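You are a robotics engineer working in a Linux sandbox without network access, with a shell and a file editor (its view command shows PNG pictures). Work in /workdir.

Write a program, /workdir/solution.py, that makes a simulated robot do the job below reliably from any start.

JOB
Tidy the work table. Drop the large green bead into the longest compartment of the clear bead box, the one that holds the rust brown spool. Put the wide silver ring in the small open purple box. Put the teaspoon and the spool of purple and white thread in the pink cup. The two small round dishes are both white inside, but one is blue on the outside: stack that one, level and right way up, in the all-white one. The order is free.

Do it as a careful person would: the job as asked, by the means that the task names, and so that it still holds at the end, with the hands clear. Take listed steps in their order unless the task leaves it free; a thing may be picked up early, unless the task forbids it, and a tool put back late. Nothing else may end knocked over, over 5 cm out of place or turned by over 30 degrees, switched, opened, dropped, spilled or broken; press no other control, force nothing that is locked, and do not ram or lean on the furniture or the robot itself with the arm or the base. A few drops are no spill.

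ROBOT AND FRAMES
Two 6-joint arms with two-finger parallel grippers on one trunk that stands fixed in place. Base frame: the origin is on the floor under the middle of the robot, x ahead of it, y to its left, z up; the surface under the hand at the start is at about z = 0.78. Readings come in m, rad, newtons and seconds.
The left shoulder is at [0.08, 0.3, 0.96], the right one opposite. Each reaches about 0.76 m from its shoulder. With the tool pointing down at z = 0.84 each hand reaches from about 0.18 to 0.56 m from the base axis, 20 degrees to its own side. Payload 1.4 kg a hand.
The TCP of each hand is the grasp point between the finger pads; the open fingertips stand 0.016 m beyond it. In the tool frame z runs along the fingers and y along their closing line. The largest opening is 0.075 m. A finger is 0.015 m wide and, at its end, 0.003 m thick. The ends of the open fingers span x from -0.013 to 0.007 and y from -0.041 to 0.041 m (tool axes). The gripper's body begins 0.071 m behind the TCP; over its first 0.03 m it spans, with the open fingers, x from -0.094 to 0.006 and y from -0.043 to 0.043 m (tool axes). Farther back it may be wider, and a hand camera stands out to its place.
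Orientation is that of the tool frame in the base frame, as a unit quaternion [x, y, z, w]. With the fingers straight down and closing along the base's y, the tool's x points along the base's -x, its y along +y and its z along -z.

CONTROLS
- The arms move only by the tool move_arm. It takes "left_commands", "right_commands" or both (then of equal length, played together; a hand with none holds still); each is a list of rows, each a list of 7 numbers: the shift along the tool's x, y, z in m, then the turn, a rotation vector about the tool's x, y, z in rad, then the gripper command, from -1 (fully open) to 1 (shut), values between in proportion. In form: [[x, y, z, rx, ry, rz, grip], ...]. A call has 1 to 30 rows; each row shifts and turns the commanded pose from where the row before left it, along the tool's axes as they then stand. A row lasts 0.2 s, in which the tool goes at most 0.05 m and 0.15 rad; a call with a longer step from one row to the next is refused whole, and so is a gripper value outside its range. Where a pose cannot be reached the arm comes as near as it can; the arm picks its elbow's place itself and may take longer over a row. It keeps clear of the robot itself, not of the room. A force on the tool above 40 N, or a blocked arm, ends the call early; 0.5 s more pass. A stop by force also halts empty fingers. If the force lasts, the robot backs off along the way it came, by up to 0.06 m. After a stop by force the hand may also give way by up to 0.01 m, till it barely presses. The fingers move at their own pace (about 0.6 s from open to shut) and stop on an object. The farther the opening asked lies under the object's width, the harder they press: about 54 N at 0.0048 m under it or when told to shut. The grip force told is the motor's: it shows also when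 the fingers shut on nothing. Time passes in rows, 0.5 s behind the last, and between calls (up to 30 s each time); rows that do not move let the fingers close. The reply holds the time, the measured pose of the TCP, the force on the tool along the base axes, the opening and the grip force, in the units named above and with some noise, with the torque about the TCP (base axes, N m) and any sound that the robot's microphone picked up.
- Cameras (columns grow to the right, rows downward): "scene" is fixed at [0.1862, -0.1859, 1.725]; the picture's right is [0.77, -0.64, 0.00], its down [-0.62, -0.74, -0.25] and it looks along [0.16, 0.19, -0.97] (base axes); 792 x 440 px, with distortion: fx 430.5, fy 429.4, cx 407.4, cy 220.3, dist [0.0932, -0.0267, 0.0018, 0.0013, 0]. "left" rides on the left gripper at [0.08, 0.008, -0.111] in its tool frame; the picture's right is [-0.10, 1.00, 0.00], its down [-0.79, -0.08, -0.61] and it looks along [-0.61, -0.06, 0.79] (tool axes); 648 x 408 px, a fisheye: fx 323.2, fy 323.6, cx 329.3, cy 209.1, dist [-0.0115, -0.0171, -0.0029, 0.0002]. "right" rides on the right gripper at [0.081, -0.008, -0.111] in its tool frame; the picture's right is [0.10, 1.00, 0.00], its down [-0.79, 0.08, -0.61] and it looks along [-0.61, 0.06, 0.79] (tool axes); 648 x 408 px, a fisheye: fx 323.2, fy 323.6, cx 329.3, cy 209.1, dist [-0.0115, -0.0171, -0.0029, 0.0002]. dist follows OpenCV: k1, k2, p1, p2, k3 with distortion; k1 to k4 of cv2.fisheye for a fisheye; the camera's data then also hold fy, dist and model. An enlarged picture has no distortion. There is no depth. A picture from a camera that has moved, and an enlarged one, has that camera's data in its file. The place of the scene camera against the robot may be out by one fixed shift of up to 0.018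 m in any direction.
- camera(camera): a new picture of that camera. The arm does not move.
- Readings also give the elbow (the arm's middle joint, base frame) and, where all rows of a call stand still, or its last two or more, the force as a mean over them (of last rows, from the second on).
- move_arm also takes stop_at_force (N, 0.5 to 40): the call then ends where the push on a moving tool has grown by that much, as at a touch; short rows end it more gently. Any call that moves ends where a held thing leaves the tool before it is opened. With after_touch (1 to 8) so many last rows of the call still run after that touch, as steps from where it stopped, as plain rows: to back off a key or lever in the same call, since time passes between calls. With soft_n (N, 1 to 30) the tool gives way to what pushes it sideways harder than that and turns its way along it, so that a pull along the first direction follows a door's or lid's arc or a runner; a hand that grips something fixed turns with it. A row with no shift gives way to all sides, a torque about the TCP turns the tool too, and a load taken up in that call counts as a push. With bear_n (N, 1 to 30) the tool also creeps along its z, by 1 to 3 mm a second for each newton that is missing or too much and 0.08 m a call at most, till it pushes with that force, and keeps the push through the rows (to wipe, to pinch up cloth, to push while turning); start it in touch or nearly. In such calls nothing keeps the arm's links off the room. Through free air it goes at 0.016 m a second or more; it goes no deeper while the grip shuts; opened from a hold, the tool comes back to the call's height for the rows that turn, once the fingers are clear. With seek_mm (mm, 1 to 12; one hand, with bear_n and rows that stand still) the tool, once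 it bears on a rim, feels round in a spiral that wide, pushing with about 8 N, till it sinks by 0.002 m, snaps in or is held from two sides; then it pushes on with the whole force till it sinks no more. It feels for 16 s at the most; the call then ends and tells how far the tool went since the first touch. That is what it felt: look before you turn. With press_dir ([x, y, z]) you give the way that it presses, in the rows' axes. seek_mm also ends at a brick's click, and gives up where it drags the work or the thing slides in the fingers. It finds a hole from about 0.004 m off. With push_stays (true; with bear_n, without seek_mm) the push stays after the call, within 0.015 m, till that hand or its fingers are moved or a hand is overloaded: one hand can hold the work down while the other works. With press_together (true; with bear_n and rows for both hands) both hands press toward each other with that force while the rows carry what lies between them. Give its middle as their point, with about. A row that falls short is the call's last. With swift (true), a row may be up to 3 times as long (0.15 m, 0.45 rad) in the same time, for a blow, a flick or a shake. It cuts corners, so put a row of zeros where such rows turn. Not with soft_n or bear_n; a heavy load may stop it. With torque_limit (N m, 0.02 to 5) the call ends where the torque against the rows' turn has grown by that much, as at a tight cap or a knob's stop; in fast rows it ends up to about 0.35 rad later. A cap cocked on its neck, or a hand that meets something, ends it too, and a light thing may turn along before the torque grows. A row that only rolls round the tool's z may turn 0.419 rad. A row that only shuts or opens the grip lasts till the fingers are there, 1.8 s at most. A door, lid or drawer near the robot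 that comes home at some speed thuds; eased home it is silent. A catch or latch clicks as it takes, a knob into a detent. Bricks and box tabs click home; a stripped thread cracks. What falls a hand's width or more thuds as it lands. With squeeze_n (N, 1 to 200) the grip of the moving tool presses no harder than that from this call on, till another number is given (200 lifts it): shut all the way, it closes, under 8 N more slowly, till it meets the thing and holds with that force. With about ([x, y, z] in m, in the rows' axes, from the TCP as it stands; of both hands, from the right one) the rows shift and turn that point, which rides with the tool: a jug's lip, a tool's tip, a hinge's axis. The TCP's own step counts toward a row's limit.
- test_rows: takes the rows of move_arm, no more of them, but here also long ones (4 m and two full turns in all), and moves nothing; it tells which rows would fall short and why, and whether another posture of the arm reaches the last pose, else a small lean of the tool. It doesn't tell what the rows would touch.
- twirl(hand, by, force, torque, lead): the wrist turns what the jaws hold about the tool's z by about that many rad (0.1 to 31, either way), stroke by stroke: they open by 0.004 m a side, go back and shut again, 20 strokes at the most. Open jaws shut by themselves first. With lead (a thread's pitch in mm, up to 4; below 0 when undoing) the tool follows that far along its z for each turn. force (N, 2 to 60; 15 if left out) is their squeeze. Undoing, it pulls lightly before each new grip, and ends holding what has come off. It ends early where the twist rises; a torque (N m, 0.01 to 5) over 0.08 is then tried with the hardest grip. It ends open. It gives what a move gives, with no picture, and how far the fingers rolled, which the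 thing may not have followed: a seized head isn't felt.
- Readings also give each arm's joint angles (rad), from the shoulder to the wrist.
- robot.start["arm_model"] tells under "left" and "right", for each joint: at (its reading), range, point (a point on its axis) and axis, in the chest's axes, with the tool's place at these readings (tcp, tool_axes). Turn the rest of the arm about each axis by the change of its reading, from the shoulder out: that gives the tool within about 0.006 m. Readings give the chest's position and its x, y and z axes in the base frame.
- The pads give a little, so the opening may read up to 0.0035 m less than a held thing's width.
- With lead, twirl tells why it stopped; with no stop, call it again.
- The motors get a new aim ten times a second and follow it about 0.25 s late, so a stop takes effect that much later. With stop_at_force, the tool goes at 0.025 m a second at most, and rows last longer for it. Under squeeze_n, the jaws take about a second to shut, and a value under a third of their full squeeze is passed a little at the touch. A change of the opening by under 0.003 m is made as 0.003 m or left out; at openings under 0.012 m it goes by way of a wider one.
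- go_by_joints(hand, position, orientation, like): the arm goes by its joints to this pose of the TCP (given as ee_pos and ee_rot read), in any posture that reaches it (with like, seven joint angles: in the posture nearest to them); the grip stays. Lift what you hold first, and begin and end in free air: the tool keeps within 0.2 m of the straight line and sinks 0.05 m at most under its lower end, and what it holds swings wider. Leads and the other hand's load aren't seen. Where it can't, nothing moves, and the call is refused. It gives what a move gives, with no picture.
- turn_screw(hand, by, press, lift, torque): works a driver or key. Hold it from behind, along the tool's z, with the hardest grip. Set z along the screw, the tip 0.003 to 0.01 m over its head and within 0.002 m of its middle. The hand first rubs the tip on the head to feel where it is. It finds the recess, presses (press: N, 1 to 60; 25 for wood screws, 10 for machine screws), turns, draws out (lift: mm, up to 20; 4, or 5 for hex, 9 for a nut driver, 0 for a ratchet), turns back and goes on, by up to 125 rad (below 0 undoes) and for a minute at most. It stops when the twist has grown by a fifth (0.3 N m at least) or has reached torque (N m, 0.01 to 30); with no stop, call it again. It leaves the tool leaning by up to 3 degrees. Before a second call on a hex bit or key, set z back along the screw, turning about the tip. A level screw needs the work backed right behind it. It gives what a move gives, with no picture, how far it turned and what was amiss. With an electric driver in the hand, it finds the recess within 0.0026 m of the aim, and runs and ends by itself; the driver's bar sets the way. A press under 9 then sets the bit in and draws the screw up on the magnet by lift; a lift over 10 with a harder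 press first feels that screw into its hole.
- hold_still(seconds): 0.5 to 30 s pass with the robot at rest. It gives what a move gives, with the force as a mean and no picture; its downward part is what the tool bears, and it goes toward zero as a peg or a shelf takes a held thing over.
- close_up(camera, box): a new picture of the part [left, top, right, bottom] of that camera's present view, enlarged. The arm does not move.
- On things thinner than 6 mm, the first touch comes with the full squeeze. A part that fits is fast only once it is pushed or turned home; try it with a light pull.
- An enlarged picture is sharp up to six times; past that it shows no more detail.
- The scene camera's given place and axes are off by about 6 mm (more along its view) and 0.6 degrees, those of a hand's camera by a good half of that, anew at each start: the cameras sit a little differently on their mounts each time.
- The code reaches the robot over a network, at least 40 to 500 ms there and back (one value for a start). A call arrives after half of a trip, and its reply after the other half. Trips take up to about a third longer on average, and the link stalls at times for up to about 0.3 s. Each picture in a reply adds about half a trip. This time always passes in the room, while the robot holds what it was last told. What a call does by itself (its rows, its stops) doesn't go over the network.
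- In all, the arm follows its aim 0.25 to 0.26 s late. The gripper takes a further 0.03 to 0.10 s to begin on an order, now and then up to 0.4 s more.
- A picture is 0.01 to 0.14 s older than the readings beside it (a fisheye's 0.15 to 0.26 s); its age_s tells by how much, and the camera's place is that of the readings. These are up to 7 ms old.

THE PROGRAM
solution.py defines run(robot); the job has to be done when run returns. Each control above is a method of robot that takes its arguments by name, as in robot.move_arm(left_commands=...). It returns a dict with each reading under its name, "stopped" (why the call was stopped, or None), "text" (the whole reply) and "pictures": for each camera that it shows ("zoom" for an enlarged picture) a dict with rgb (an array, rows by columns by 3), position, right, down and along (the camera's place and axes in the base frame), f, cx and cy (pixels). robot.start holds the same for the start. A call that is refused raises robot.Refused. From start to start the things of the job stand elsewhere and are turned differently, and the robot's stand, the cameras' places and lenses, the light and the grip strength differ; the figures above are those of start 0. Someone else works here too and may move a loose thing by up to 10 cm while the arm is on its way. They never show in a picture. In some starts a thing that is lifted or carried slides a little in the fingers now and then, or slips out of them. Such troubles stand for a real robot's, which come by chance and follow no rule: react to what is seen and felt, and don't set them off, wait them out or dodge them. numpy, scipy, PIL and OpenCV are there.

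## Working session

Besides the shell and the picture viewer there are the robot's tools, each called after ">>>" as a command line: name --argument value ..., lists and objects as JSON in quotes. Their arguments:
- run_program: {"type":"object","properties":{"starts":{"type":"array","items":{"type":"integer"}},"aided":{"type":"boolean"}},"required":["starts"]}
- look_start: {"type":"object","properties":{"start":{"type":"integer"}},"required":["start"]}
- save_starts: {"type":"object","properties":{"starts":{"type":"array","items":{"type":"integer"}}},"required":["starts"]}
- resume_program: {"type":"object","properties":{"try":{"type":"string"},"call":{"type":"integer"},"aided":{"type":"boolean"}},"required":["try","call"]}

Start 0 reads:
t: 0.0
left_ee_pos: [0.3969, 0.3002, 0.8855]
left_ee_rot: [0.004, 1.0, 0.003, 0.0]
left_ft_force: [0.2, 0.8, -0.9]
left_torque: [0.04, 0.01, -0.04]
left_opening: 0.075
left_grip_force: 0.1
left_joint angles: [0.003, 0.466, 0.0, 1.627, 1.049, 1.578, -0.005]
left_elbow: [0.1991, 0.299, 1.196]
right_ee_pos: [0.3979, -0.3007, 0.8848]
right_ee_rot: [0.0, 1.0, 0.003, 0.002]
right_ft_force: [-0.2, -0.1, -0.6]
right_torque: [0.01, -0.02, 0.01]
right_opening: 0.075
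right_grip_force: 0.0
right_joint angles: [-0.005, 0.466, 0.0, 1.628, 1.044, 1.566, -0.005]
right_elbow: [0.1989, -0.301, 1.1961]
chest position: [-0.0, 0.0001, 0.9599]
chest axes: [[1.0, 0.0, 0.0], [0.0, 1.0, 0.0], [0.0, 0.0, 1.0]]
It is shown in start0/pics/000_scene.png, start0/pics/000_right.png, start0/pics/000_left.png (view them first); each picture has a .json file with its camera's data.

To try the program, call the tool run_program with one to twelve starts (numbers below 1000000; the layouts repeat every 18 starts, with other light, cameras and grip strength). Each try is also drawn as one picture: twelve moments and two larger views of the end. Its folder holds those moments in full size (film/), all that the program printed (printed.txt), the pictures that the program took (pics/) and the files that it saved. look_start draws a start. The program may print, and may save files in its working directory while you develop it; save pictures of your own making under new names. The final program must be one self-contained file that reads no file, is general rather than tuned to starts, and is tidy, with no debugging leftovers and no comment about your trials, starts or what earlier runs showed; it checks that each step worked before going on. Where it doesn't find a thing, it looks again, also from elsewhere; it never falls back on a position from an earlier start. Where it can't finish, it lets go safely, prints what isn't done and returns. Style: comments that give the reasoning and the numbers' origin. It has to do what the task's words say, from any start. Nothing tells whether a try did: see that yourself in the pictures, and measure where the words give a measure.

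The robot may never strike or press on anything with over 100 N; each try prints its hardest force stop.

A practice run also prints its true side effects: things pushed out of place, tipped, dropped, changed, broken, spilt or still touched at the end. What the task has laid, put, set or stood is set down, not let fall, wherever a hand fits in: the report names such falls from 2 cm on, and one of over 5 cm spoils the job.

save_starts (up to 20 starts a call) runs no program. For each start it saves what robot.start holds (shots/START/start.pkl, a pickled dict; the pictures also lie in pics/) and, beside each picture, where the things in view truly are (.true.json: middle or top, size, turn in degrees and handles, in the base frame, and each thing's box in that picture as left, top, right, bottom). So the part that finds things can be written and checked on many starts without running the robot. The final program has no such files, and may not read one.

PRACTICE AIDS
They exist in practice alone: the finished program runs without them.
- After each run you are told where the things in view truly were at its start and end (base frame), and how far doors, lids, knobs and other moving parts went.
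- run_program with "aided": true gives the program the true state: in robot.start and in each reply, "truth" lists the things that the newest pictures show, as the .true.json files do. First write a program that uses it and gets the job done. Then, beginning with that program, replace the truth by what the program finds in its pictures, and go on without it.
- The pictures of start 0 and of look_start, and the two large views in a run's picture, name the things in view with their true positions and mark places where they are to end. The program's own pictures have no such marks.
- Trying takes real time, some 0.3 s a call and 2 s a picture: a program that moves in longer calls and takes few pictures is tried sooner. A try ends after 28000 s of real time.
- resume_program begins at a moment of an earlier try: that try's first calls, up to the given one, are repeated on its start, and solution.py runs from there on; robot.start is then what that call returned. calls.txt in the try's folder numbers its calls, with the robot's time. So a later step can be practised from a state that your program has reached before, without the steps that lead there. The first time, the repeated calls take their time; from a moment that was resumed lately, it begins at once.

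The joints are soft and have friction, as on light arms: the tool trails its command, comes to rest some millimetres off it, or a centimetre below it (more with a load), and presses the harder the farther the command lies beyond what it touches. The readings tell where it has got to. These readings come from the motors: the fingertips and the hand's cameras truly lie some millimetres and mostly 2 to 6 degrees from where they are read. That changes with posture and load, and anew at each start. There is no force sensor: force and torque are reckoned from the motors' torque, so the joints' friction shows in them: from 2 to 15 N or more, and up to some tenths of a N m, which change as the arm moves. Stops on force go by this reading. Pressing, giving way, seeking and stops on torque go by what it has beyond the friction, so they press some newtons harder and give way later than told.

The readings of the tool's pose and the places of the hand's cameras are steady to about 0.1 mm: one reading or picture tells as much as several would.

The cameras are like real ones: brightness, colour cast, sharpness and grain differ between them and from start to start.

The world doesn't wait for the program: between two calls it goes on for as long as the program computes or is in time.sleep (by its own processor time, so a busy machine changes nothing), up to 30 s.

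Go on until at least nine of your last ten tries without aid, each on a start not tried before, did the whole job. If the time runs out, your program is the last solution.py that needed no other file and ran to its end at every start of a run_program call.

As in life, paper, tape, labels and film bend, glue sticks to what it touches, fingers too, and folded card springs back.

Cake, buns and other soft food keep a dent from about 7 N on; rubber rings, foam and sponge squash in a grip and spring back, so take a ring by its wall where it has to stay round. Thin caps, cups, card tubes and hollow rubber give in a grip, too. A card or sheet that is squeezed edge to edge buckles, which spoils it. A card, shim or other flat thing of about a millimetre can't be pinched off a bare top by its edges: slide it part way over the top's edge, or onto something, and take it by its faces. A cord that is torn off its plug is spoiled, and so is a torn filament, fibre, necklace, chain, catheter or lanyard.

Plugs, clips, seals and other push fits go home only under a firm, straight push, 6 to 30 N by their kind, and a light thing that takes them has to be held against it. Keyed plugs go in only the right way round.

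```bash
cd /workdir; ls -laR . | head -50; cat start0/pics/*.json; nproc; free -g; python3 -c "import numpy, scipy, cv2, PIL; print(numpy.__version__, scipy.__version__, cv2.__version__, PIL.__version__)"; pip list 2>/dev/null
```

```text
.:
total 16
drwxr-xr-x  4 agent agent 4096 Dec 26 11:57 .
drwxr-xr-x 22 root  root  4096 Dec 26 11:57 ..
drwxr-xr-x  2 agent agent 4096 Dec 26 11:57 pics
drwxr-xr-x  3 agent agent 4096 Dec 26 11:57 start0

./pics:
total 8
drwxr-xr-x 2 agent agent 4096 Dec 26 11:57 .
drwxr-xr-x 4 agent agent 4096 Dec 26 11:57 ..

./start0:
total 12
drwxr-xr-x 3 agent agent 4096 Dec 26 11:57 .
drwxr-xr-x 4 agent agent 4096 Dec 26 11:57 ..
drwxr-xr-x 2 agent agent 4096 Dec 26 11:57 pics

./start0/pics:
total 1348
drwxr-xr-x 2 agent agent   4096 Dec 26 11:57 .
drwxr-xr-x 3 agent agent   4096 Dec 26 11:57 ..
-rw-r--r-- 1 agent agent    276 Jan  1  1970 000_left.json
-rw-r--r-- 1 agent agent 389419 Jan  1  1970 000_left.png
-rw-r--r-- 1 agent agent    276 Jan  1  1970 000_right.json
-rw-r--r-- 1 agent agent 402614 Jan  1  1970 000_right.png
-rw-r--r-- 1 agent agent    276 Jan  1  1970 000_scene.json
-rw-r--r-- 1 agent agent 558880 Jan  1  1970 000_scene.png
{"position": [0.3164, 0.3074, 0.9974], "right": [0.107, 0.9942, 0.0067], "down": [0.7852, -0.0886, 0.6129], "along": [0.6099, -0.0603, -0.7902], "f": 323.2, "cx": 329.3, "cy": 209.1, "fy": 323.6, "dist": [-0.0115, -0.0171, -0.0029, 0.0002], "model": "fisheye", "age_s": 0.217}{"position": [0.3163, -0.3077, 0.9942], "right": [-0.098, 0.9952, 0.0042], "down": [0.7838, 0.0746, 0.6165], "along": [0.6132, 0.0638, -0.7873], "f": 323.2, "cx": 329.3, "cy": 209.1, "fy": 323.6, "dist": [-0.0115, -0.0171, -0.0029, 0.0002], "model": "fisheye", "age_s": 0.184}{"position": [0.1862, -0.1859, 1.725], "right": [0.7664, -0.6424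, 0.0], "down": [-0.6224, -0.7425, -0.2474], "along": [0.1589, 0.1896, -0.9689], "f": 430.5, "cx": 407.4, "cy": 220.3, "fy": 429.4, "dist": [0.0932, -0.0267, 0.0018, 0.0013, 0], "model": "radial", "age_s": 0.028}2
               total        used        free      shared  buff/cache   available
Mem:               3           0           3           0           0           3
Swap:              0           0           0
2.3.5 1.16.1 4.12.0 12.3.0
```

View /workdir/start0/pics/000_scene.png

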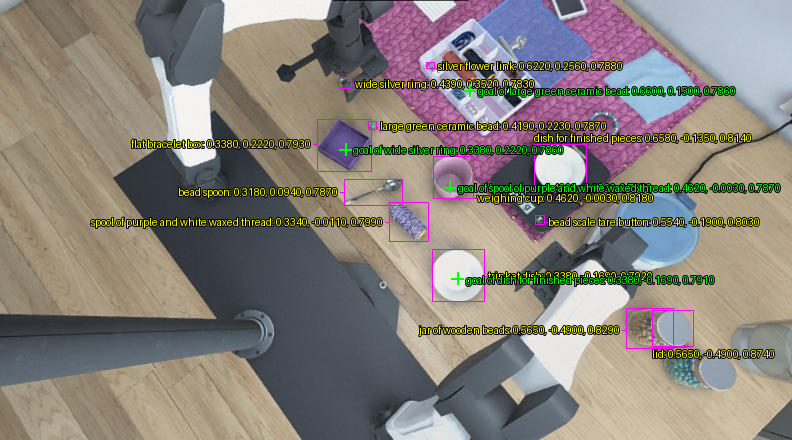

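View /workdir/start0/pics/000_right.png

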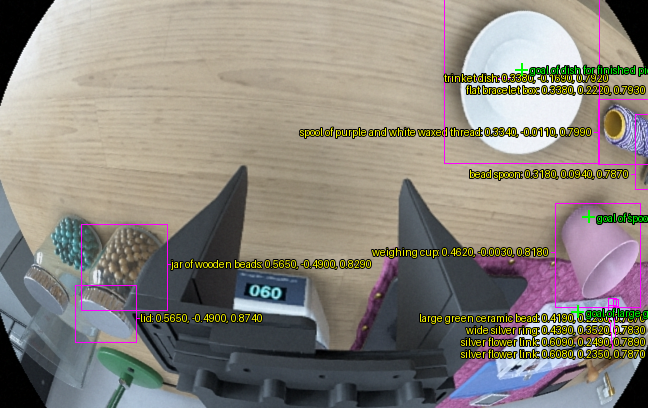

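View /workdir/start0/pics/000_left.png

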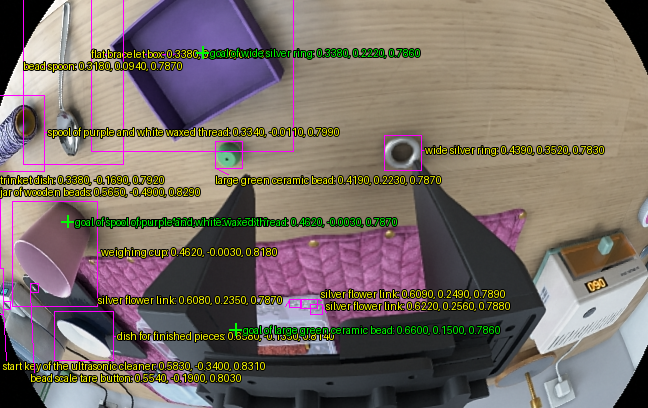

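>>> save_starts --starts '[0,1,2,3,4,5,6,7,8,9,10,11,12,13,14,15,16,17]'

```text
shots/0: start.pkl, pics/000_scene.true.json, pics/000_right.true.json, pics/000_left.true.json
shots/1: start.pkl, pics/000_scene.true.json, pics/000_right.true.json, pics/000_left.true.json
shots/2: start.pkl, pics/000_scene.true.json, pics/000_right.true.json, pics/000_left.true.json
shots/3: start.pkl, pics/000_scene.true.json, pics/000_right.true.json, pics/000_left.true.json
shots/4: start.pkl, pics/000_scene.true.json, pics/000_right.true.json, pics/000_left.true.json
shots/5: start.pkl, pics/000_scene.true.json, pics/000_right.true.json, pics/000_left.true.json
shots/6: start.pkl, pics/000_scene.true.json, pics/000_right.true.json, pics/000_left.true.json
shots/7: start.pkl, pics/000_scene.true.json, pics/000_right.true.json, pics/000_left.true.json
shots/8: start.pkl, pics/000_scene.true.json, pics/000_right.true.json, pics/000_left.true.json
shots/9: start.pkl, pics/000_scene.true.json, pics/000_right.true.json, pics/000_left.true.json
shots/10: start.pkl, pics/000_scene.true.json, pics/000_right.true.json, pics/000_left.true.json
shots/11: start.pkl, pics/000_scene.true.json, pics/000_right.true.json, pics/000_left.true.json
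shots/12: start.pkl, pics/000_scene.true.json, pics/000_right.true.json, pics/000_left.true.json
shots/13: start.pkl, pics/000_scene.true.json, pics/000_right.true.json, pics/000_left.true.json
shots/14: start.pkl, pics/000_scene.true.json, pics/000_right.true.json, pics/000_left.true.json
shots/15: start.pkl, pics/000_scene.true.json, pics/000_right.true.json, pics/000_left.true.json
shots/16: start.pkl, pics/000_scene.true.json, pics/000_right.true.json, pics/000_left.true.json
shots/17: start.pkl, pics/000_scene.true.json, pics/000_right.true.json, pics/000_left.true.json
```

```bash
cd /workdir; ls -R shots/0; cat shots/0/pics/000_scene.true.json; echo; python3 -c "
import pickle
s=pickle.load(open('shots/0/start.pkl','rb'))
for k,v in s.items():
    if k=='pictures':
        for c,p in v.items():
            print(c,{a:(b if a!='rgb' else b.shape) for a,b in p.items()})
    else: print(k,':',v)
"
```

```text
shots/0:
pics
start.pkl

shots/0/pics:
000_left.json
000_left.png
000_left.true.json
000_right.json
000_right.png
000_right.true.json
000_scene.json
000_scene.png
000_scene.true.json
{"time_s": 0.0, "things": [{"name": "large green ceramic bead", "centre": [0.419, 0.223, 0.787], "size": [0.018, 0.018, 0.014], "yaw": -47.0, "tilt": 0, "foot_top_z": [0.78, 0.794], "box": [368, 121, 376, 129]}, {"name": "long cell of the bead box", "top": [0.66, 0.15, 0.786], "size": [0.23, 0.04], "yaw": -90.0}, {"name": "wide silver ring", "centre": [0.439, 0.352, 0.783], "size": [0.029, 0.028, 0.006], "yaw": 33.0, "tilt": 0, "foot_top_z": [0.78, 0.786], "box": [339, 77, 351, 88]}, {"name": "flat bracelet box", "centre": [0.338, 0.222, 0.793], "size": [0.086, 0.086, 0.026], "yaw": -162.0, "tilt": 0, "foot_top_z": [0.78, 0.806], "box": [317, 119, 371, 171]}, {"name": "bead spoon",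 "centre": [0.318, 0.094, 0.787], "size": [0.14, 0.029, 0.014], "yaw": -19.0, "tilt": 0, "foot_top_z": [0.78, 0.794], "handles": [[0.3, 0.1, 0.787]], "box": [344, 179, 402, 205]}, {"name": "weighing cup", "centre": [0.462, -0.003, 0.818], "size": [0.084, 0.082, 0.075], "yaw": -85.0, "tilt": 0, "foot_top_z": [0.78, 0.855], "box": [433, 156, 473, 198]}, {"name": "spool of purple and white waxed thread", "centre": [0.334, -0.011, 0.799], "size": [0.091, 0.038, 0.038], "yaw": 95.0, "tilt": 0, "foot_top_z": [0.78, 0.818], "box": [389, 202, 428, 241]}, {"name": "dish for finished pieces", "centre": [0.658, -0.135, 0.814], "size": [0.11, 0.11, 0.024], "yaw": -90.0, "tilt": 0, "foot_top_z": [0.802, 0.826], "box": [534, 144, 586, 192]}, {"name": "trinket dish", "centre": [0.338, -0.169, 0.792], "size": [0.11, 0.11, 0.024], "yaw": -166.0, "tilt": 0, "foot_top_z": [0.78, 0.804], "box": [432, 249, 484, 301]}, {"name": "start key of the ultrasonic cleaner", "centre": [0.583, -0.34, 0.831], "handles": [[0.583, -0.34, 0.832]], "moves": "slides", "axis": [0.0, 0.0, -1.0], "now": -0.0, "shut_open": [0.0, 0.002]}, {"name": "bead scale tare button", "centre": [0.554, -0.19, 0.803], "handles": [[0.554, -0.19, 0.805]], "moves": "slides", "axis": [0.0, 0.0, -1.0], "now": -0.0, "shut_open": [0.0, 0.002], "box": [535, 215, 544, 224]}, {"name": "silver flower link", "centre": [0.609, 0.249, 0.789], "size": [0.02, 0.014, 0.001], "yaw": -114.0, "tilt": 9, "foot_top_z": [0.787, 0.791]}, {"name": "silver flower link", "centre": [0.608, 0.235, 0.787], "size": [0.02, 0.014, 0.001], "yaw": -48.0, "tilt": 0, "foot_top_z": [0.786, 0.787]}, {"name": "silver flower link", "centre": [0.622, 0.256, 0.788], "size": [0.02, 0.014, 0.001], "yaw": -42.0, "tilt": 12, "foot_top_z": [0.786, 0.791], "box": [426, 62,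 434, 68]}, {"name": "lid", "centre": [0.565, -0.49, 0.874], "size": [0.061, 0.061, 0.015], "yaw": -90.0, "tilt": 0, "foot_top_z": [0.866, 0.881], "box": [652, 310, 693, 346]}, {"name": "jar of wooden beads", "centre": [0.565, -0.49, 0.829], "size": [0.072, 0.072, 0.098], "yaw": -90.0, "tilt": 0, "foot_top_z": [0.78, 0.878], "box": [626, 308, 673, 348]}]}
stopped : None
text : t: 0.0
left_ee_pos: [0.3969, 0.3002, 0.8855]
left_ee_rot: [0.004, 1.0, 0.003, 0.0]
left_ft_force: [0.2, 0.8, -0.9]
left_torque: [0.04, 0.01, -0.04]
left_opening: 0.075
left_grip_force: 0.1
left_joint angles: [0.003, 0.466, 0.0, 1.627, 1.049, 1.578, -0.005]
left_elbow: [0.1991, 0.299, 1.196]
right_ee_pos: [0.3979, -0.3007, 0.8848]
right_ee_rot: [0.0, 1.0, 0.003, 0.002]
right_ft_force: [-0.2, -0.1, -0.6]
right_torque: [0.01, -0.02, 0.01]
right_opening: 0.075
right_grip_force: 0.0
right_joint angles: [-0.005, 0.466, 0.0, 1.628, 1.044, 1.566, -0.005]
right_elbow: [0.1989, -0.301, 1.1961]
chest position: [-0.0, 0.0001, 0.9599]
chest axes: [[1.0, 0.0, 0.0], [0.0, 1.0, 0.0], [0.0, 0.0, 1.0]]
t : 0.0
left_ee_pos : [0.3969, 0.3002, 0.8855]
left_ee_rot : [0.004, 1.0, 0.003, 0.0]
left_ft_force : [0.2, 0.8, -0.9]
left_torque : [0.04, 0.01, -0.04]
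left_opening : 0.075
left_grip_force : 0.1
left_joint angles : [0.003, 0.466, 0.0, 1.627, 1.049, 1.578, -0.005]
left_elbow : [0.1991, 0.299, 1.196]
right_ee_pos : [0.3979, -0.3007, 0.8848]
right_ee_rot : [0.0, 1.0, 0.003, 0.002]
right_ft_force : [-0.2, -0.1, -0.6]
right_torque : [0.01, -0.02, 0.01]
right_opening : 0.075
right_grip_force : 0.0
right_joint angles : [-0.005, 0.466, 0.0, 1.628, 1.044, 1.566, -0.005]
right_elbow : [0.1989, -0.301, 1.1961]
chest position : [-0.0, 0.0001, 0.9599]
chest axes : [[1.0, 0.0, 0.0], [0.0, 1.0, 0.0], [0.0, 0.0, 1.0]]
scene {'position': array([ 0.1862, -0.1859,  1.725 ]), 'right': array([ 0.7664, -0.6424,  0.    ]), 'down': array([-0.6224, -0.7425, -0.2474]), 'along': array([ 0.1589,  0.1896, -0.9689]), 'f': 430.5, 'cx': 407.4, 'cy': 220.3, 'fy': 429.4, 'dist': array([ 0.0932, -0.0267,  0.0018,  0.0013,  0.    ]), 'model': 'radial', 'age_s': 0.028, 'rgb': (440, 792, 3)}
right {'position': array([ 0.3163, -0.3077,  0.9942]), 'right': array([-0.098 ,  0.9952,  0.0042]), 'down': array([0.7838, 0.0746, 0.6165]), 'along': array([ 0.6132,  0.0638, -0.7873]), 'f': 323.2, 'cx': 329.3, 'cy': 209.1, 'fy': 323.6, 'dist': array([-0.0115, -0.0171, -0.0029,  0.0002]), 'model': 'fisheye', 'age_s': 0.184, 'rgb': (408, 648, 3)}
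left {'position': array([0.3164, 0.3074, 0.9974]), 'right': array([0.107 , 0.9942, 0.0067]), 'down': array([ 0.7852, -0.0886,  0.6129]), 'along': array([ 0.6099, -0.0603, -0.7902]), 'f': 323.2, 'cx': 329.3, 'cy': 209.1, 'fy': 323.6, 'dist': array([-0.0115, -0.0171, -0.0029,  0.0002]), 'model': 'fisheye', 'age_s': 0.217, 'rgb': (408, 648, 3)}
arm_model : {'left': {'at': [0.00419, 0.46548, 0.0, 1.62717, 1.04824, 1.57795, -0.00524], 'range': [[-2.58309, 3.01942], [-1.53589, 2.05949], [0.0, 0.0], [0.03491, 3.05433], [-1.53589, 1.53589], [0.03491, 3.10669], [-2.05949, 2.05949]], 'point': [[0.06, 0.3, -0.0409], [0.08, 0.2999, 0.0], [0.08, 0.2999, 0.0], [0.1985, 0.2994, 0.2359], [0.4408, 0.2984, 0.1658], [0.4803, 0.2982, 0.0918], [0.4409, 0.2986, 0.0565]], 'axis': [[0.0, 0.0, -1.0], [0.0042, 1.0, 0.0], [0.0, 0.0, 0.0], [0.0042, 1.0, 0.0], [0.0042, 1.0, 0.0], [1.0, -0.0042, 0.0006], [-0.0006, -0.0071, 1.0]], 'slides': [False, False, False, False, False, False, False], 'tcp': [0.3969, 0.3, -0.0745], 'tool_axes': [[-1.0, 0.0095, -0.0005], [0.0095, 0.9999, 0.0071], [0.0006, 0.0071, -1.0]]}, 'right': {'at': [-0.00436, 0.4667, 0.0, 1.62804, 1.04301, 1.56521, -0.00506], 'range': [[-2.58309, 3.01942], [-1.53589, 2.05949], [0.0, 0.0], [0.03491, 3.05433], [-1.53589, 1.53589], [0.03491, 3.10669], [-2.05949, 2.05949]], 'point': [[0.06, -0.3, -0.0409], [0.08, -0.3001, 0.0], [0.08, -0.3001, 0.0], [0.1988, -0.3006, 0.2358], [0.4409, -0.3017, 0.1652], [0.4807, -0.3019, 0.0913], [0.4414, -0.3015, 0.0559]], 'axis': [[0.0, 0.0, 1.0], [0.0044, 1.0, 0.0], [0.0, 0.0, 0.0], [0.0044, 1.0, 0.0], [0.0044, 1.0, 0.0], [-1.0, 0.0044, -0.0039], [0.0039, 0.0055, -1.0]], 'slides': [False, False, False, False, False, False, False], 'tcp': [0.3979, -0.3008, -0.0753], 'tool_axes': [[-1.0, -0.0005, -0.0039], [-0.0006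, 1.0, 0.0055], [0.0039, 0.0055, -1.0]]}}
```

```bash
cd /workdir; mkdir -p v; cat > mont.py <<'E'
import sys, cv2, numpy as np
def mont(files, cols, out, scale=1.0, labels=None):
    ims=[cv2.imread(f) if isinstance(f,str) else f for f in files]
    ims=[cv2.resize(i,None,fx=scale,fy=scale,interpolation=cv2.INTER_AREA if scale<1 else cv2.INTER_CUBIC) if scale!=1 else i.copy() for i in ims]
    h=max(i.shape[0] for i in ims); w=max(i.shape[1] for i in ims)
    rows=(len(ims)+cols-1)//cols
    M=np.zeros((rows*h,cols*w,3),np.uint8)
    for k,i in enumerate(ims):
        r,c=divmod(k,cols)
        M[r*h:r*h+i.shape[0],c*w:c*w+i.shape[1]]=i
        if labels: cv2.putText(M,str(labels[k]),(c*w+4,r*h+18),0,0.55,(0,255,255),2)
    cv2.imwrite(out,M)
if __name__=='__main__':
    mont(sys.argv[4:],int(sys.argv[2]),sys.argv[1],float(sys.argv[3]),[f.split('/')[-1][:-4] for f in sys.argv[4:]])
E
python3 -c "
from mont import mont
for k in range(3):
    r=range(6*k,6*k+6)
    mont([f'shots/{i}/pics/000_scene.png' for i in r],2,f'v/m{k}.png',1.0,list(r))
"
python3 -c "
import json
names=['large green ceramic bead','long cell of the bead box','wide silver ring','flat bracelet box','bead spoon','weighing cup','spool of purple and white waxed thread','dish for finished pieces','trinket dish']
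allnames=set()
for n in names:
  print(n)
  for i in range(18):
    T={}
    for c in ['scene','left','right']:
      for t in json.load(open(f'shots/{i}/pics/000_{c}.true.json'))['things']: T[t['name']]=t; allnames.add(t['name'])
    t=T.get(n)
    print('  ',i,None if t is None else (t.get('centre',t.get('top')),t['size'],t['yaw'],t.get('tilt'),t.get('foot_top_z')))
print(allnames)
"
```

```text
large green ceramic bead
   0 ([0.419, 0.223, 0.787], [0.018, 0.018, 0.014], -47.0, 0, [0.78, 0.794])
   1 ([0.443, 0.047, 0.787], [0.018, 0.018, 0.014], -102.0, 0, [0.78, 0.794])
   2 ([0.487, 0.198, 0.787], [0.018, 0.018, 0.014], 96.0, 0, [0.78, 0.794])
   3 ([0.524, 0.173, 0.787], [0.018, 0.018, 0.014], -119.0, 0, [0.78, 0.794])
   4 ([0.376, 0.097, 0.787], [0.018, 0.018, 0.014], 56.0, 0, [0.78, 0.794])
   5 ([0.539, 0.157, 0.787], [0.018, 0.018, 0.014], 3.0, 0, [0.78, 0.794])
   6 ([0.5, 0.172, 0.787], [0.018, 0.018, 0.014], 150.0, 0, [0.78, 0.794])
   7 ([0.592, 0.144, 0.787], [0.018, 0.018, 0.014], 160.0, 0, [0.78, 0.794])
   8 ([0.456, 0.15, 0.787], [0.018, 0.018, 0.014], -104.0, 0, [0.78, 0.794])
   9 ([0.529, 0.307, 0.787], [0.018, 0.018, 0.014], -86.0, 0, [0.78, 0.794])
   10 ([0.442, 0.18, 0.787], [0.018, 0.018, 0.014], -60.0, 0, [0.78, 0.794])
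   11 ([0.435, 0.18, 0.787], [0.018, 0.018, 0.014], 103.0, 0, [0.78, 0.794])
   12 ([0.451, 0.171, 0.787], [0.018, 0.018, 0.014], -69.0, 0, [0.78, 0.794])
   13 ([0.592, 0.038, 0.787], [0.018, 0.018, 0.014], 128.0, 0, [0.78, 0.794])
   14 ([0.487, 0.258, 0.787], [0.018, 0.018, 0.014], 49.0, 0, [0.78, 0.794])
   15 ([0.514, 0.074, 0.787], [0.018, 0.018, 0.014], -24.0, 0, [0.78, 0.794])
   16 ([0.383, -0.016, 0.787], [0.018, 0.018, 0.014], -50.0, 0, [0.78, 0.794])
   17 ([0.557, 0.214, 0.787], [0.018, 0.018, 0.014], 175.0, 0, [0.78, 0.794])
long cell of the bead box
   0 ([0.66, 0.15, 0.786], [0.23, 0.04], -90.0, None, None)
   1 ([0.66, 0.1, 0.786], [0.23, 0.04], -90.0, None, None)
   2 ([0.76, 0.1, 0.786], [0.23, 0.04], -90.0, None, None)
   3 ([0.71, 0.05, 0.786], [0.23, 0.04], -90.0, None, None)
   4 ([0.66, 0.1, 0.786], [0.23, 0.04], -90.0, None, None)
   5 ([0.71, 0.15, 0.786], [0.23, 0.04], -90.0, None, None)
   6 ([0.66, 0.1, 0.786], [0.23, 0.04], -90.0, None, None)
   7 ([0.76, 0.2, 0.786], [0.23, 0.04], -90.0, None, None)
   8 ([0.71, 0.05, 0.786], [0.23, 0.04], -90.0, None, None)
   9 ([0.71, 0.15, 0.786], [0.23, 0.04], -90.0, None, None)
   10 ([0.71, 0.05, 0.786], [0.23, 0.04], -90.0, None, None)
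   11 ([0.66, 0.15, 0.786], [0.23, 0.04], -90.0, None, None)
   12 ([0.61, 0.1, 0.786], [0.23, 0.04], -90.0, None, None)
   13 ([0.76, 0.1, 0.786], [0.23, 0.04], -90.0, None, None)
   14 ([0.71, 0.1, 0.786], [0.23, 0.04], -90.0, None, None)
   15 ([0.71, 0.1, 0.786], [0.23, 0.04], -90.0, None, None)
   16 ([0.61, 0.05, 0.786], [0.23, 0.04], -90.0, None, None)
   17 ([0.76, 0.1, 0.786], [0.23, 0.04], -90.0, None, None)
wide silver ring
   0 ([0.439, 0.352, 0.783], [0.029, 0.028, 0.006], 33.0, 0, [0.78, 0.786])
   1 ([0.458, 0.284, 0.783], [0.029, 0.028, 0.006], -92.0, 0, [0.78, 0.786])
   2 ([0.432, 0.172, 0.783], [0.029, 0.028, 0.006], 0.0, 0, [0.78, 0.786])
   3 ([0.464, 0.306, 0.783], [0.029, 0.028, 0.006], -63.0, 0, [0.78, 0.786])
   4 ([0.336, 0.225, 0.783], [0.029, 0.028, 0.006], -59.0, 0, [0.78, 0.786])
   5 ([0.537, 0.288, 0.783], [0.029, 0.028, 0.006], 168.0, 0, [0.78, 0.786])
   6 ([0.435, 0.302, 0.783], [0.029, 0.028, 0.006], -149.0, 0, [0.78, 0.786])
   7 ([0.515, 0.29, 0.783], [0.029, 0.028, 0.006], 28.0, 0, [0.78, 0.786])
   8 ([0.449, 0.286, 0.783], [0.029, 0.028, 0.006], 88.0, 0, [0.78, 0.786])
   9 ([0.485, 0.303, 0.783], [0.029, 0.028, 0.006], 1.0, 0, [0.78, 0.786])
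   10 ([0.403, 0.137, 0.783], [0.029, 0.028, 0.006], 86.0, 0, [0.78, 0.786])
   11 ([0.332, 0.35, 0.783], [0.029, 0.028, 0.006], -69.0, 0, [0.78, 0.786])
   12 ([0.323, 0.247, 0.783], [0.029, 0.028, 0.006], -140.0, 0, [0.78, 0.786])
   13 ([0.583, 0.325, 0.783], [0.029, 0.028, 0.006], 5.0, 0, [0.78, 0.786])
   14 ([0.481, 0.342, 0.783], [0.029, 0.028, 0.006], -96.0, 0, [0.78, 0.786])
   15 ([0.378, 0.309, 0.783], [0.029, 0.028, 0.006], 52.0, 0, [0.78, 0.786])
   16 ([0.324, 0.167, 0.783], [0.029, 0.028, 0.006], -6.0, 0, [0.78, 0.786])
   17 ([0.508, 0.235, 0.783], [0.029, 0.028, 0.006], 111.0, 0, [0.78, 0.786])
flat bracelet box
   0 ([0.338, 0.222, 0.793], [0.086, 0.086, 0.026], -162.0, 0, [0.78, 0.806])
   1 ([0.374, 0.21, 0.793], [0.086, 0.086, 0.026], -48.0, 0, [0.78, 0.806])
   2 ([0.435, 0.266, 0.793], [0.086, 0.086, 0.026], 1.0, 0, [0.78, 0.806])
   3 ([0.387, 0.19, 0.793], [0.086, 0.086, 0.026], 83.0, 0, [0.78, 0.806])
   4 ([0.419, 0.222, 0.793], [0.086, 0.086, 0.026], -177.0, 0, [0.78, 0.806])
   5 ([0.38, 0.332, 0.793], [0.086, 0.086, 0.026], 102.0, 0, [0.78, 0.806])
   6 ([0.379, 0.181, 0.793], [0.086, 0.086, 0.026], 6.0, 0, [0.78, 0.806])
   7 ([0.5, 0.206, 0.793], [0.086, 0.086, 0.026], 108.0, 0, [0.78, 0.806])
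   8 ([0.366, 0.165, 0.793], [0.086, 0.086, 0.026], -30.0, 0, [0.78, 0.806])
   9 ([0.42, 0.218, 0.793], [0.086, 0.086, 0.026], 0.0, 0, [0.78, 0.806])
   10 ([0.501, 0.07, 0.793], [0.086, 0.086, 0.026], 99.0, 0, [0.78, 0.806])
   11 ([0.282, 0.105, 0.793], [0.086, 0.086, 0.026], -178.0, 0, [0.78, 0.806])
   12 ([0.355, 0.168, 0.793], [0.086, 0.086, 0.026], 62.0, 0, [0.78, 0.806])
   13 ([0.433, 0.162, 0.793], [0.086, 0.086, 0.026], 172.0, 0, [0.78, 0.806])
   14 ([0.368, 0.238, 0.793], [0.086, 0.086, 0.026], -141.0, 0, [0.78, 0.806])
   15 ([0.395, 0.224, 0.793], [0.086, 0.086, 0.026], 94.0, 0, [0.78, 0.806])
   16 ([0.244, 0.176, 0.793], [0.086, 0.086, 0.026], -98.0, 0, [0.78, 0.806])
   17 ([0.405, 0.16, 0.793], [0.086, 0.086, 0.026], 103.0, 0, [0.78, 0.806])
bead spoon
   0 ([0.318, 0.094, 0.787], [0.14, 0.029, 0.014], -19.0, 0, [0.78, 0.794])
   1 ([0.312, 0.058, 0.787], [0.14, 0.029, 0.014], 5.0, 0, [0.78, 0.794])
   2 ([0.403, -0.077, 0.787], [0.14, 0.029, 0.014], -110.0, 0, [0.78, 0.794])
   3 ([0.396, 0.009, 0.787], [0.14, 0.029, 0.014], -178.0, 0, [0.78, 0.794])
   4 ([0.286, 0.058, 0.787], [0.14, 0.029, 0.014], 58.0, 0, [0.78, 0.794])
   5 ([0.393, 0.09, 0.787], [0.14, 0.029, 0.014], -43.0, 0, [0.78, 0.794])
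   6 ([0.326, -0.028, 0.787], [0.14, 0.029, 0.014], -121.0, 0, [0.78, 0.794])
   7 ([0.364, 0.226, 0.787], [0.14, 0.029, 0.014], 94.0, 0, [0.78, 0.794])
   8 ([0.454, -0.008, 0.787], [0.14, 0.029, 0.014], -157.0, 0, [0.78, 0.794])
   9 ([0.361, 0.089, 0.787], [0.14, 0.029, 0.014], 31.0, 0, [0.78, 0.794])
   10 ([0.342, -0.063, 0.787], [0.14, 0.029, 0.014], 59.0, 0, [0.78, 0.794])
   11 ([0.442, 0.049, 0.787], [0.14, 0.029, 0.014], 130.0, 0, [0.78, 0.794])
   12 ([0.372, 0.057, 0.787], [0.14, 0.029, 0.014], -171.0, 0, [0.78, 0.794])
   13 ([0.436, 0.055, 0.787], [0.14, 0.029, 0.014], -20.0, 0, [0.78, 0.794])
   14 ([0.333, 0.055, 0.787], [0.14, 0.029, 0.014], -116.0, 0, [0.78, 0.794])
   15 ([0.47, 0.104, 0.787], [0.14, 0.029, 0.014], -90.0, 0, [0.78, 0.794])
   16 ([0.228, 0.013, 0.787], [0.14, 0.029, 0.014], 84.0, 0, [0.78, 0.794])
   17 ([0.419, 0.067, 0.787], [0.14, 0.029, 0.014], 180.0, 0, [0.78, 0.794])
weighing cup
   0 ([0.462, -0.003, 0.818], [0.084, 0.082, 0.075], -85.0, 0, [0.78, 0.855])
   1 ([0.436, -0.024, 0.818], [0.084, 0.082, 0.075], 176.0, 0, [0.78, 0.855])
   2 ([0.569, 0.025, 0.818], [0.084, 0.082, 0.075], 58.0, 0, [0.78, 0.855])
   3 ([0.507, -0.092, 0.818], [0.084, 0.082, 0.075], -94.0, 0, [0.78, 0.855])
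   4 ([0.449, -0.061, 0.818], [0.084, 0.082, 0.075], -78.0, 0, [0.78, 0.855])
   5 ([0.496, -0.07, 0.818], [0.084, 0.082, 0.075], 136.0, 0, [0.78, 0.855])
   6 ([0.462, -0.042, 0.818], [0.084, 0.082, 0.075], -172.0, 0, [0.78, 0.855])
   7 ([0.423, 0.039, 0.818], [0.084, 0.082, 0.075], 104.0, 0, [0.78, 0.855])
   8 ([0.455, -0.184, 0.818], [0.084, 0.082, 0.075], -174.0, 0, [0.78, 0.855])
   9 ([0.488, -0.044, 0.818], [0.084, 0.082, 0.075], -72.0, 0, [0.78, 0.855])
   10 ([0.507, -0.152, 0.818], [0.084, 0.082, 0.075], -177.0, 0, [0.78, 0.855])
   11 ([0.412, -0.141, 0.818], [0.084, 0.082, 0.075], 150.0, 0, [0.78, 0.855])
   12 ([0.407, -0.092, 0.818], [0.084, 0.082, 0.075], -142.0, 0, [0.78, 0.855])
   13 ([0.494, -0.125, 0.818], [0.084, 0.082, 0.075], -9.0, 0, [0.78, 0.855])
   14 ([0.504, -0.018, 0.818], [0.084, 0.082, 0.075], 162.0, 0, [0.78, 0.855])
   15 ([0.386, 0.006, 0.818], [0.084, 0.082, 0.075], 154.0, 0, [0.78, 0.855])
   16 ([0.371, -0.103, 0.818], [0.084, 0.082, 0.075], 13.0, 0, [0.78, 0.855])
   17 ([0.461, -0.023, 0.818], [0.084, 0.082, 0.075], -165.0, 0, [0.78, 0.855])
spool of purple and white waxed thread
   0 ([0.334, -0.011, 0.799], [0.091, 0.038, 0.038], 95.0, 0, [0.78, 0.818])
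   1 ([0.333, -0.04, 0.799], [0.091, 0.038, 0.038], 86.0, 0, [0.78, 0.818])
   2 ([0.521, -0.122, 0.799], [0.091, 0.038, 0.038], 48.0, 0, [0.78, 0.818])
   3 ([0.407, -0.144, 0.799], [0.091, 0.038, 0.038], 104.0, 0, [0.78, 0.818])
   4 ([0.296, -0.082, 0.799], [0.091, 0.038, 0.038], -116.0, 0, [0.78, 0.818])
   5 ([0.351, -0.159, 0.799], [0.091, 0.038, 0.038], 84.0, 0, [0.78, 0.818])
   6 ([0.344, -0.196, 0.799], [0.091, 0.038, 0.038], -16.0, 0, [0.78, 0.818])
   7 ([0.537, -0.048, 0.799], [0.091, 0.038, 0.038], -37.0, 0, [0.78, 0.818])
   8 ([0.318, -0.095, 0.799], [0.091, 0.038, 0.038], -86.0, 0, [0.78, 0.818])
   9 ([0.372, -0.094, 0.799], [0.091, 0.038, 0.038], 100.0, 0, [0.78, 0.818])
   10 ([0.35, -0.205, 0.799], [0.091, 0.038, 0.038], 20.0, 0, [0.78, 0.818])
   11 ([0.296, -0.067, 0.799], [0.091, 0.038, 0.038], 179.0, 0, [0.78, 0.818])
   12 ([0.279, -0.033, 0.799], [0.091, 0.038, 0.038], 144.0, 0, [0.78, 0.818])
   13 ([0.399, -0.017, 0.799], [0.091, 0.038, 0.038], -176.0, 0, [0.78, 0.818])
   14 ([0.342, -0.162, 0.799], [0.091, 0.038, 0.038], -157.0, 0, [0.78, 0.818])
   15 ([0.423, -0.129, 0.799], [0.091, 0.038, 0.038], 178.0, 0, [0.78, 0.818])
   16 ([0.259, -0.117, 0.799], [0.091, 0.038, 0.038], 135.0, 0, [0.78, 0.818])
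   17 ([0.459, -0.134, 0.799], [0.091, 0.038, 0.038], 87.0, 0, [0.78, 0.818])
dish for finished pieces
   0 ([0.658, -0.135, 0.814], [0.11, 0.11, 0.024], -90.0, 0, [0.802, 0.826])
   1 ([0.658, -0.185, 0.814], [0.11, 0.11, 0.024], -90.0, 0, [0.802, 0.826])
   2 ([0.758, -0.185, 0.814], [0.11, 0.11, 0.024], -90.0, 0, [0.802, 0.826])
   3 ([0.708, -0.235, 0.814], [0.11, 0.11, 0.024], -90.0, 0, [0.802, 0.826])
   4 ([0.658, -0.185, 0.814], [0.11, 0.11, 0.024], -90.0, 0, [0.802, 0.826])
   5 ([0.708, -0.135, 0.814], [0.11, 0.11, 0.024], -90.0, 0, [0.802, 0.826])
   6 ([0.658, -0.185, 0.814], [0.11, 0.11, 0.024], -90.0, 0, [0.802, 0.826])
   7 ([0.758, -0.085, 0.814], [0.11, 0.11, 0.024], -90.0, 0, [0.802, 0.826])
   8 ([0.708, -0.235, 0.814], [0.11, 0.11, 0.024], -90.0, 0, [0.802, 0.826])
   9 ([0.708, -0.135, 0.814], [0.11, 0.11, 0.024], -90.0, 0, [0.802, 0.826])
   10 ([0.708, -0.235, 0.814], [0.11, 0.11, 0.024], -90.0, 0, [0.802, 0.826])
   11 ([0.658, -0.135, 0.814], [0.11, 0.11, 0.024], -90.0, 0, [0.802, 0.826])
   12 ([0.608, -0.185, 0.814], [0.11, 0.11, 0.024], -90.0, 0, [0.802, 0.826])
   13 ([0.758, -0.185, 0.814], [0.11, 0.11, 0.024], -90.0, 0, [0.802, 0.826])
   14 ([0.708, -0.185, 0.814], [0.11, 0.11, 0.024], -90.0, 0, [0.802, 0.826])
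   15 ([0.708, -0.185, 0.814], [0.11, 0.11, 0.024], -90.0, 0, [0.802, 0.826])
   16 ([0.608, -0.235, 0.814], [0.11, 0.11, 0.024], -90.0, 0, [0.802, 0.826])
   17 ([0.758, -0.185, 0.814], [0.11, 0.11, 0.024], -90.0, 0, [0.802, 0.826])
trinket dish
   0 ([0.338, -0.169, 0.792], [0.11, 0.11, 0.024], -166.0, 0, [0.78, 0.804])
   1 ([0.392, -0.229, 0.792], [0.11, 0.11, 0.024], -148.0, 0, [0.78, 0.804])
   2 ([0.47, -0.299, 0.792], [0.11, 0.11, 0.024], -92.0, 0, [0.78, 0.804])
   3 ([0.448, -0.39, 0.792], [0.11, 0.11, 0.024], 179.0, 0, [0.78, 0.804])
   4 ([0.336, -0.27, 0.792], [0.11, 0.11, 0.024], 107.0, 0, [0.78, 0.804])
   5 ([0.526, -0.332, 0.792], [0.11, 0.11, 0.024], -110.0, 0, [0.78, 0.804])
   6 ([0.344, -0.365, 0.792], [0.11, 0.11, 0.024], -89.0, 0, [0.78, 0.804])
   7 ([0.497, -0.232, 0.792], [0.11, 0.11, 0.024], 66.0, 0, [0.78, 0.804])
   8 ([0.452, -0.351, 0.792], [0.11, 0.11, 0.024], 107.0, 0, [0.78, 0.804])
   9 ([0.425, -0.241, 0.792], [0.11, 0.11, 0.024], -44.0, 0, [0.78, 0.804])
   10 ([0.471, -0.345, 0.792], [0.11, 0.11, 0.024], 98.0, 0, [0.78, 0.804])
   11 ([0.413, -0.305, 0.792], [0.11, 0.11, 0.024], -87.0, 0, [0.78, 0.804])
   12 ([0.369, -0.382, 0.792], [0.11, 0.11, 0.024], 109.0, 0, [0.78, 0.804])
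   13 ([0.463, -0.292, 0.792], [0.11, 0.11, 0.024], -112.0, 0, [0.78, 0.804])
   14 ([0.41, -0.343, 0.792], [0.11, 0.11, 0.024], -133.0, 0, [0.78, 0.804])
   15 ([0.374, -0.335, 0.792], [0.11, 0.11, 0.024], 14.0, 0, [0.78, 0.804])
   16 ([0.26, -0.262, 0.792], [0.11, 0.11, 0.024], 37.0, 0, [0.78, 0.804])
   17 ([0.474, -0.33, 0.792], [0.11, 0.11, 0.024], 62.0, 0, [0.78, 0.804])
{'long cell of the bead box', 'bead scale', 'flat bracelet box', 'jar of wooden beads', 'lid of the ultrasonic cleaner', 'large green ceramic bead', 'wide silver ring', 'ultrasonic cleaner', 'trinket dish', 'bead scale tare button', 'brass bangle', 'lid', 'spool of purple and white waxed thread', 'bead spoon', 'silver flower link', 'dish for finished pieces', 'start key of the ultrasonic cleaner', 'pink thread end', 'start key of the UV lamp', 'weighing cup'}
```

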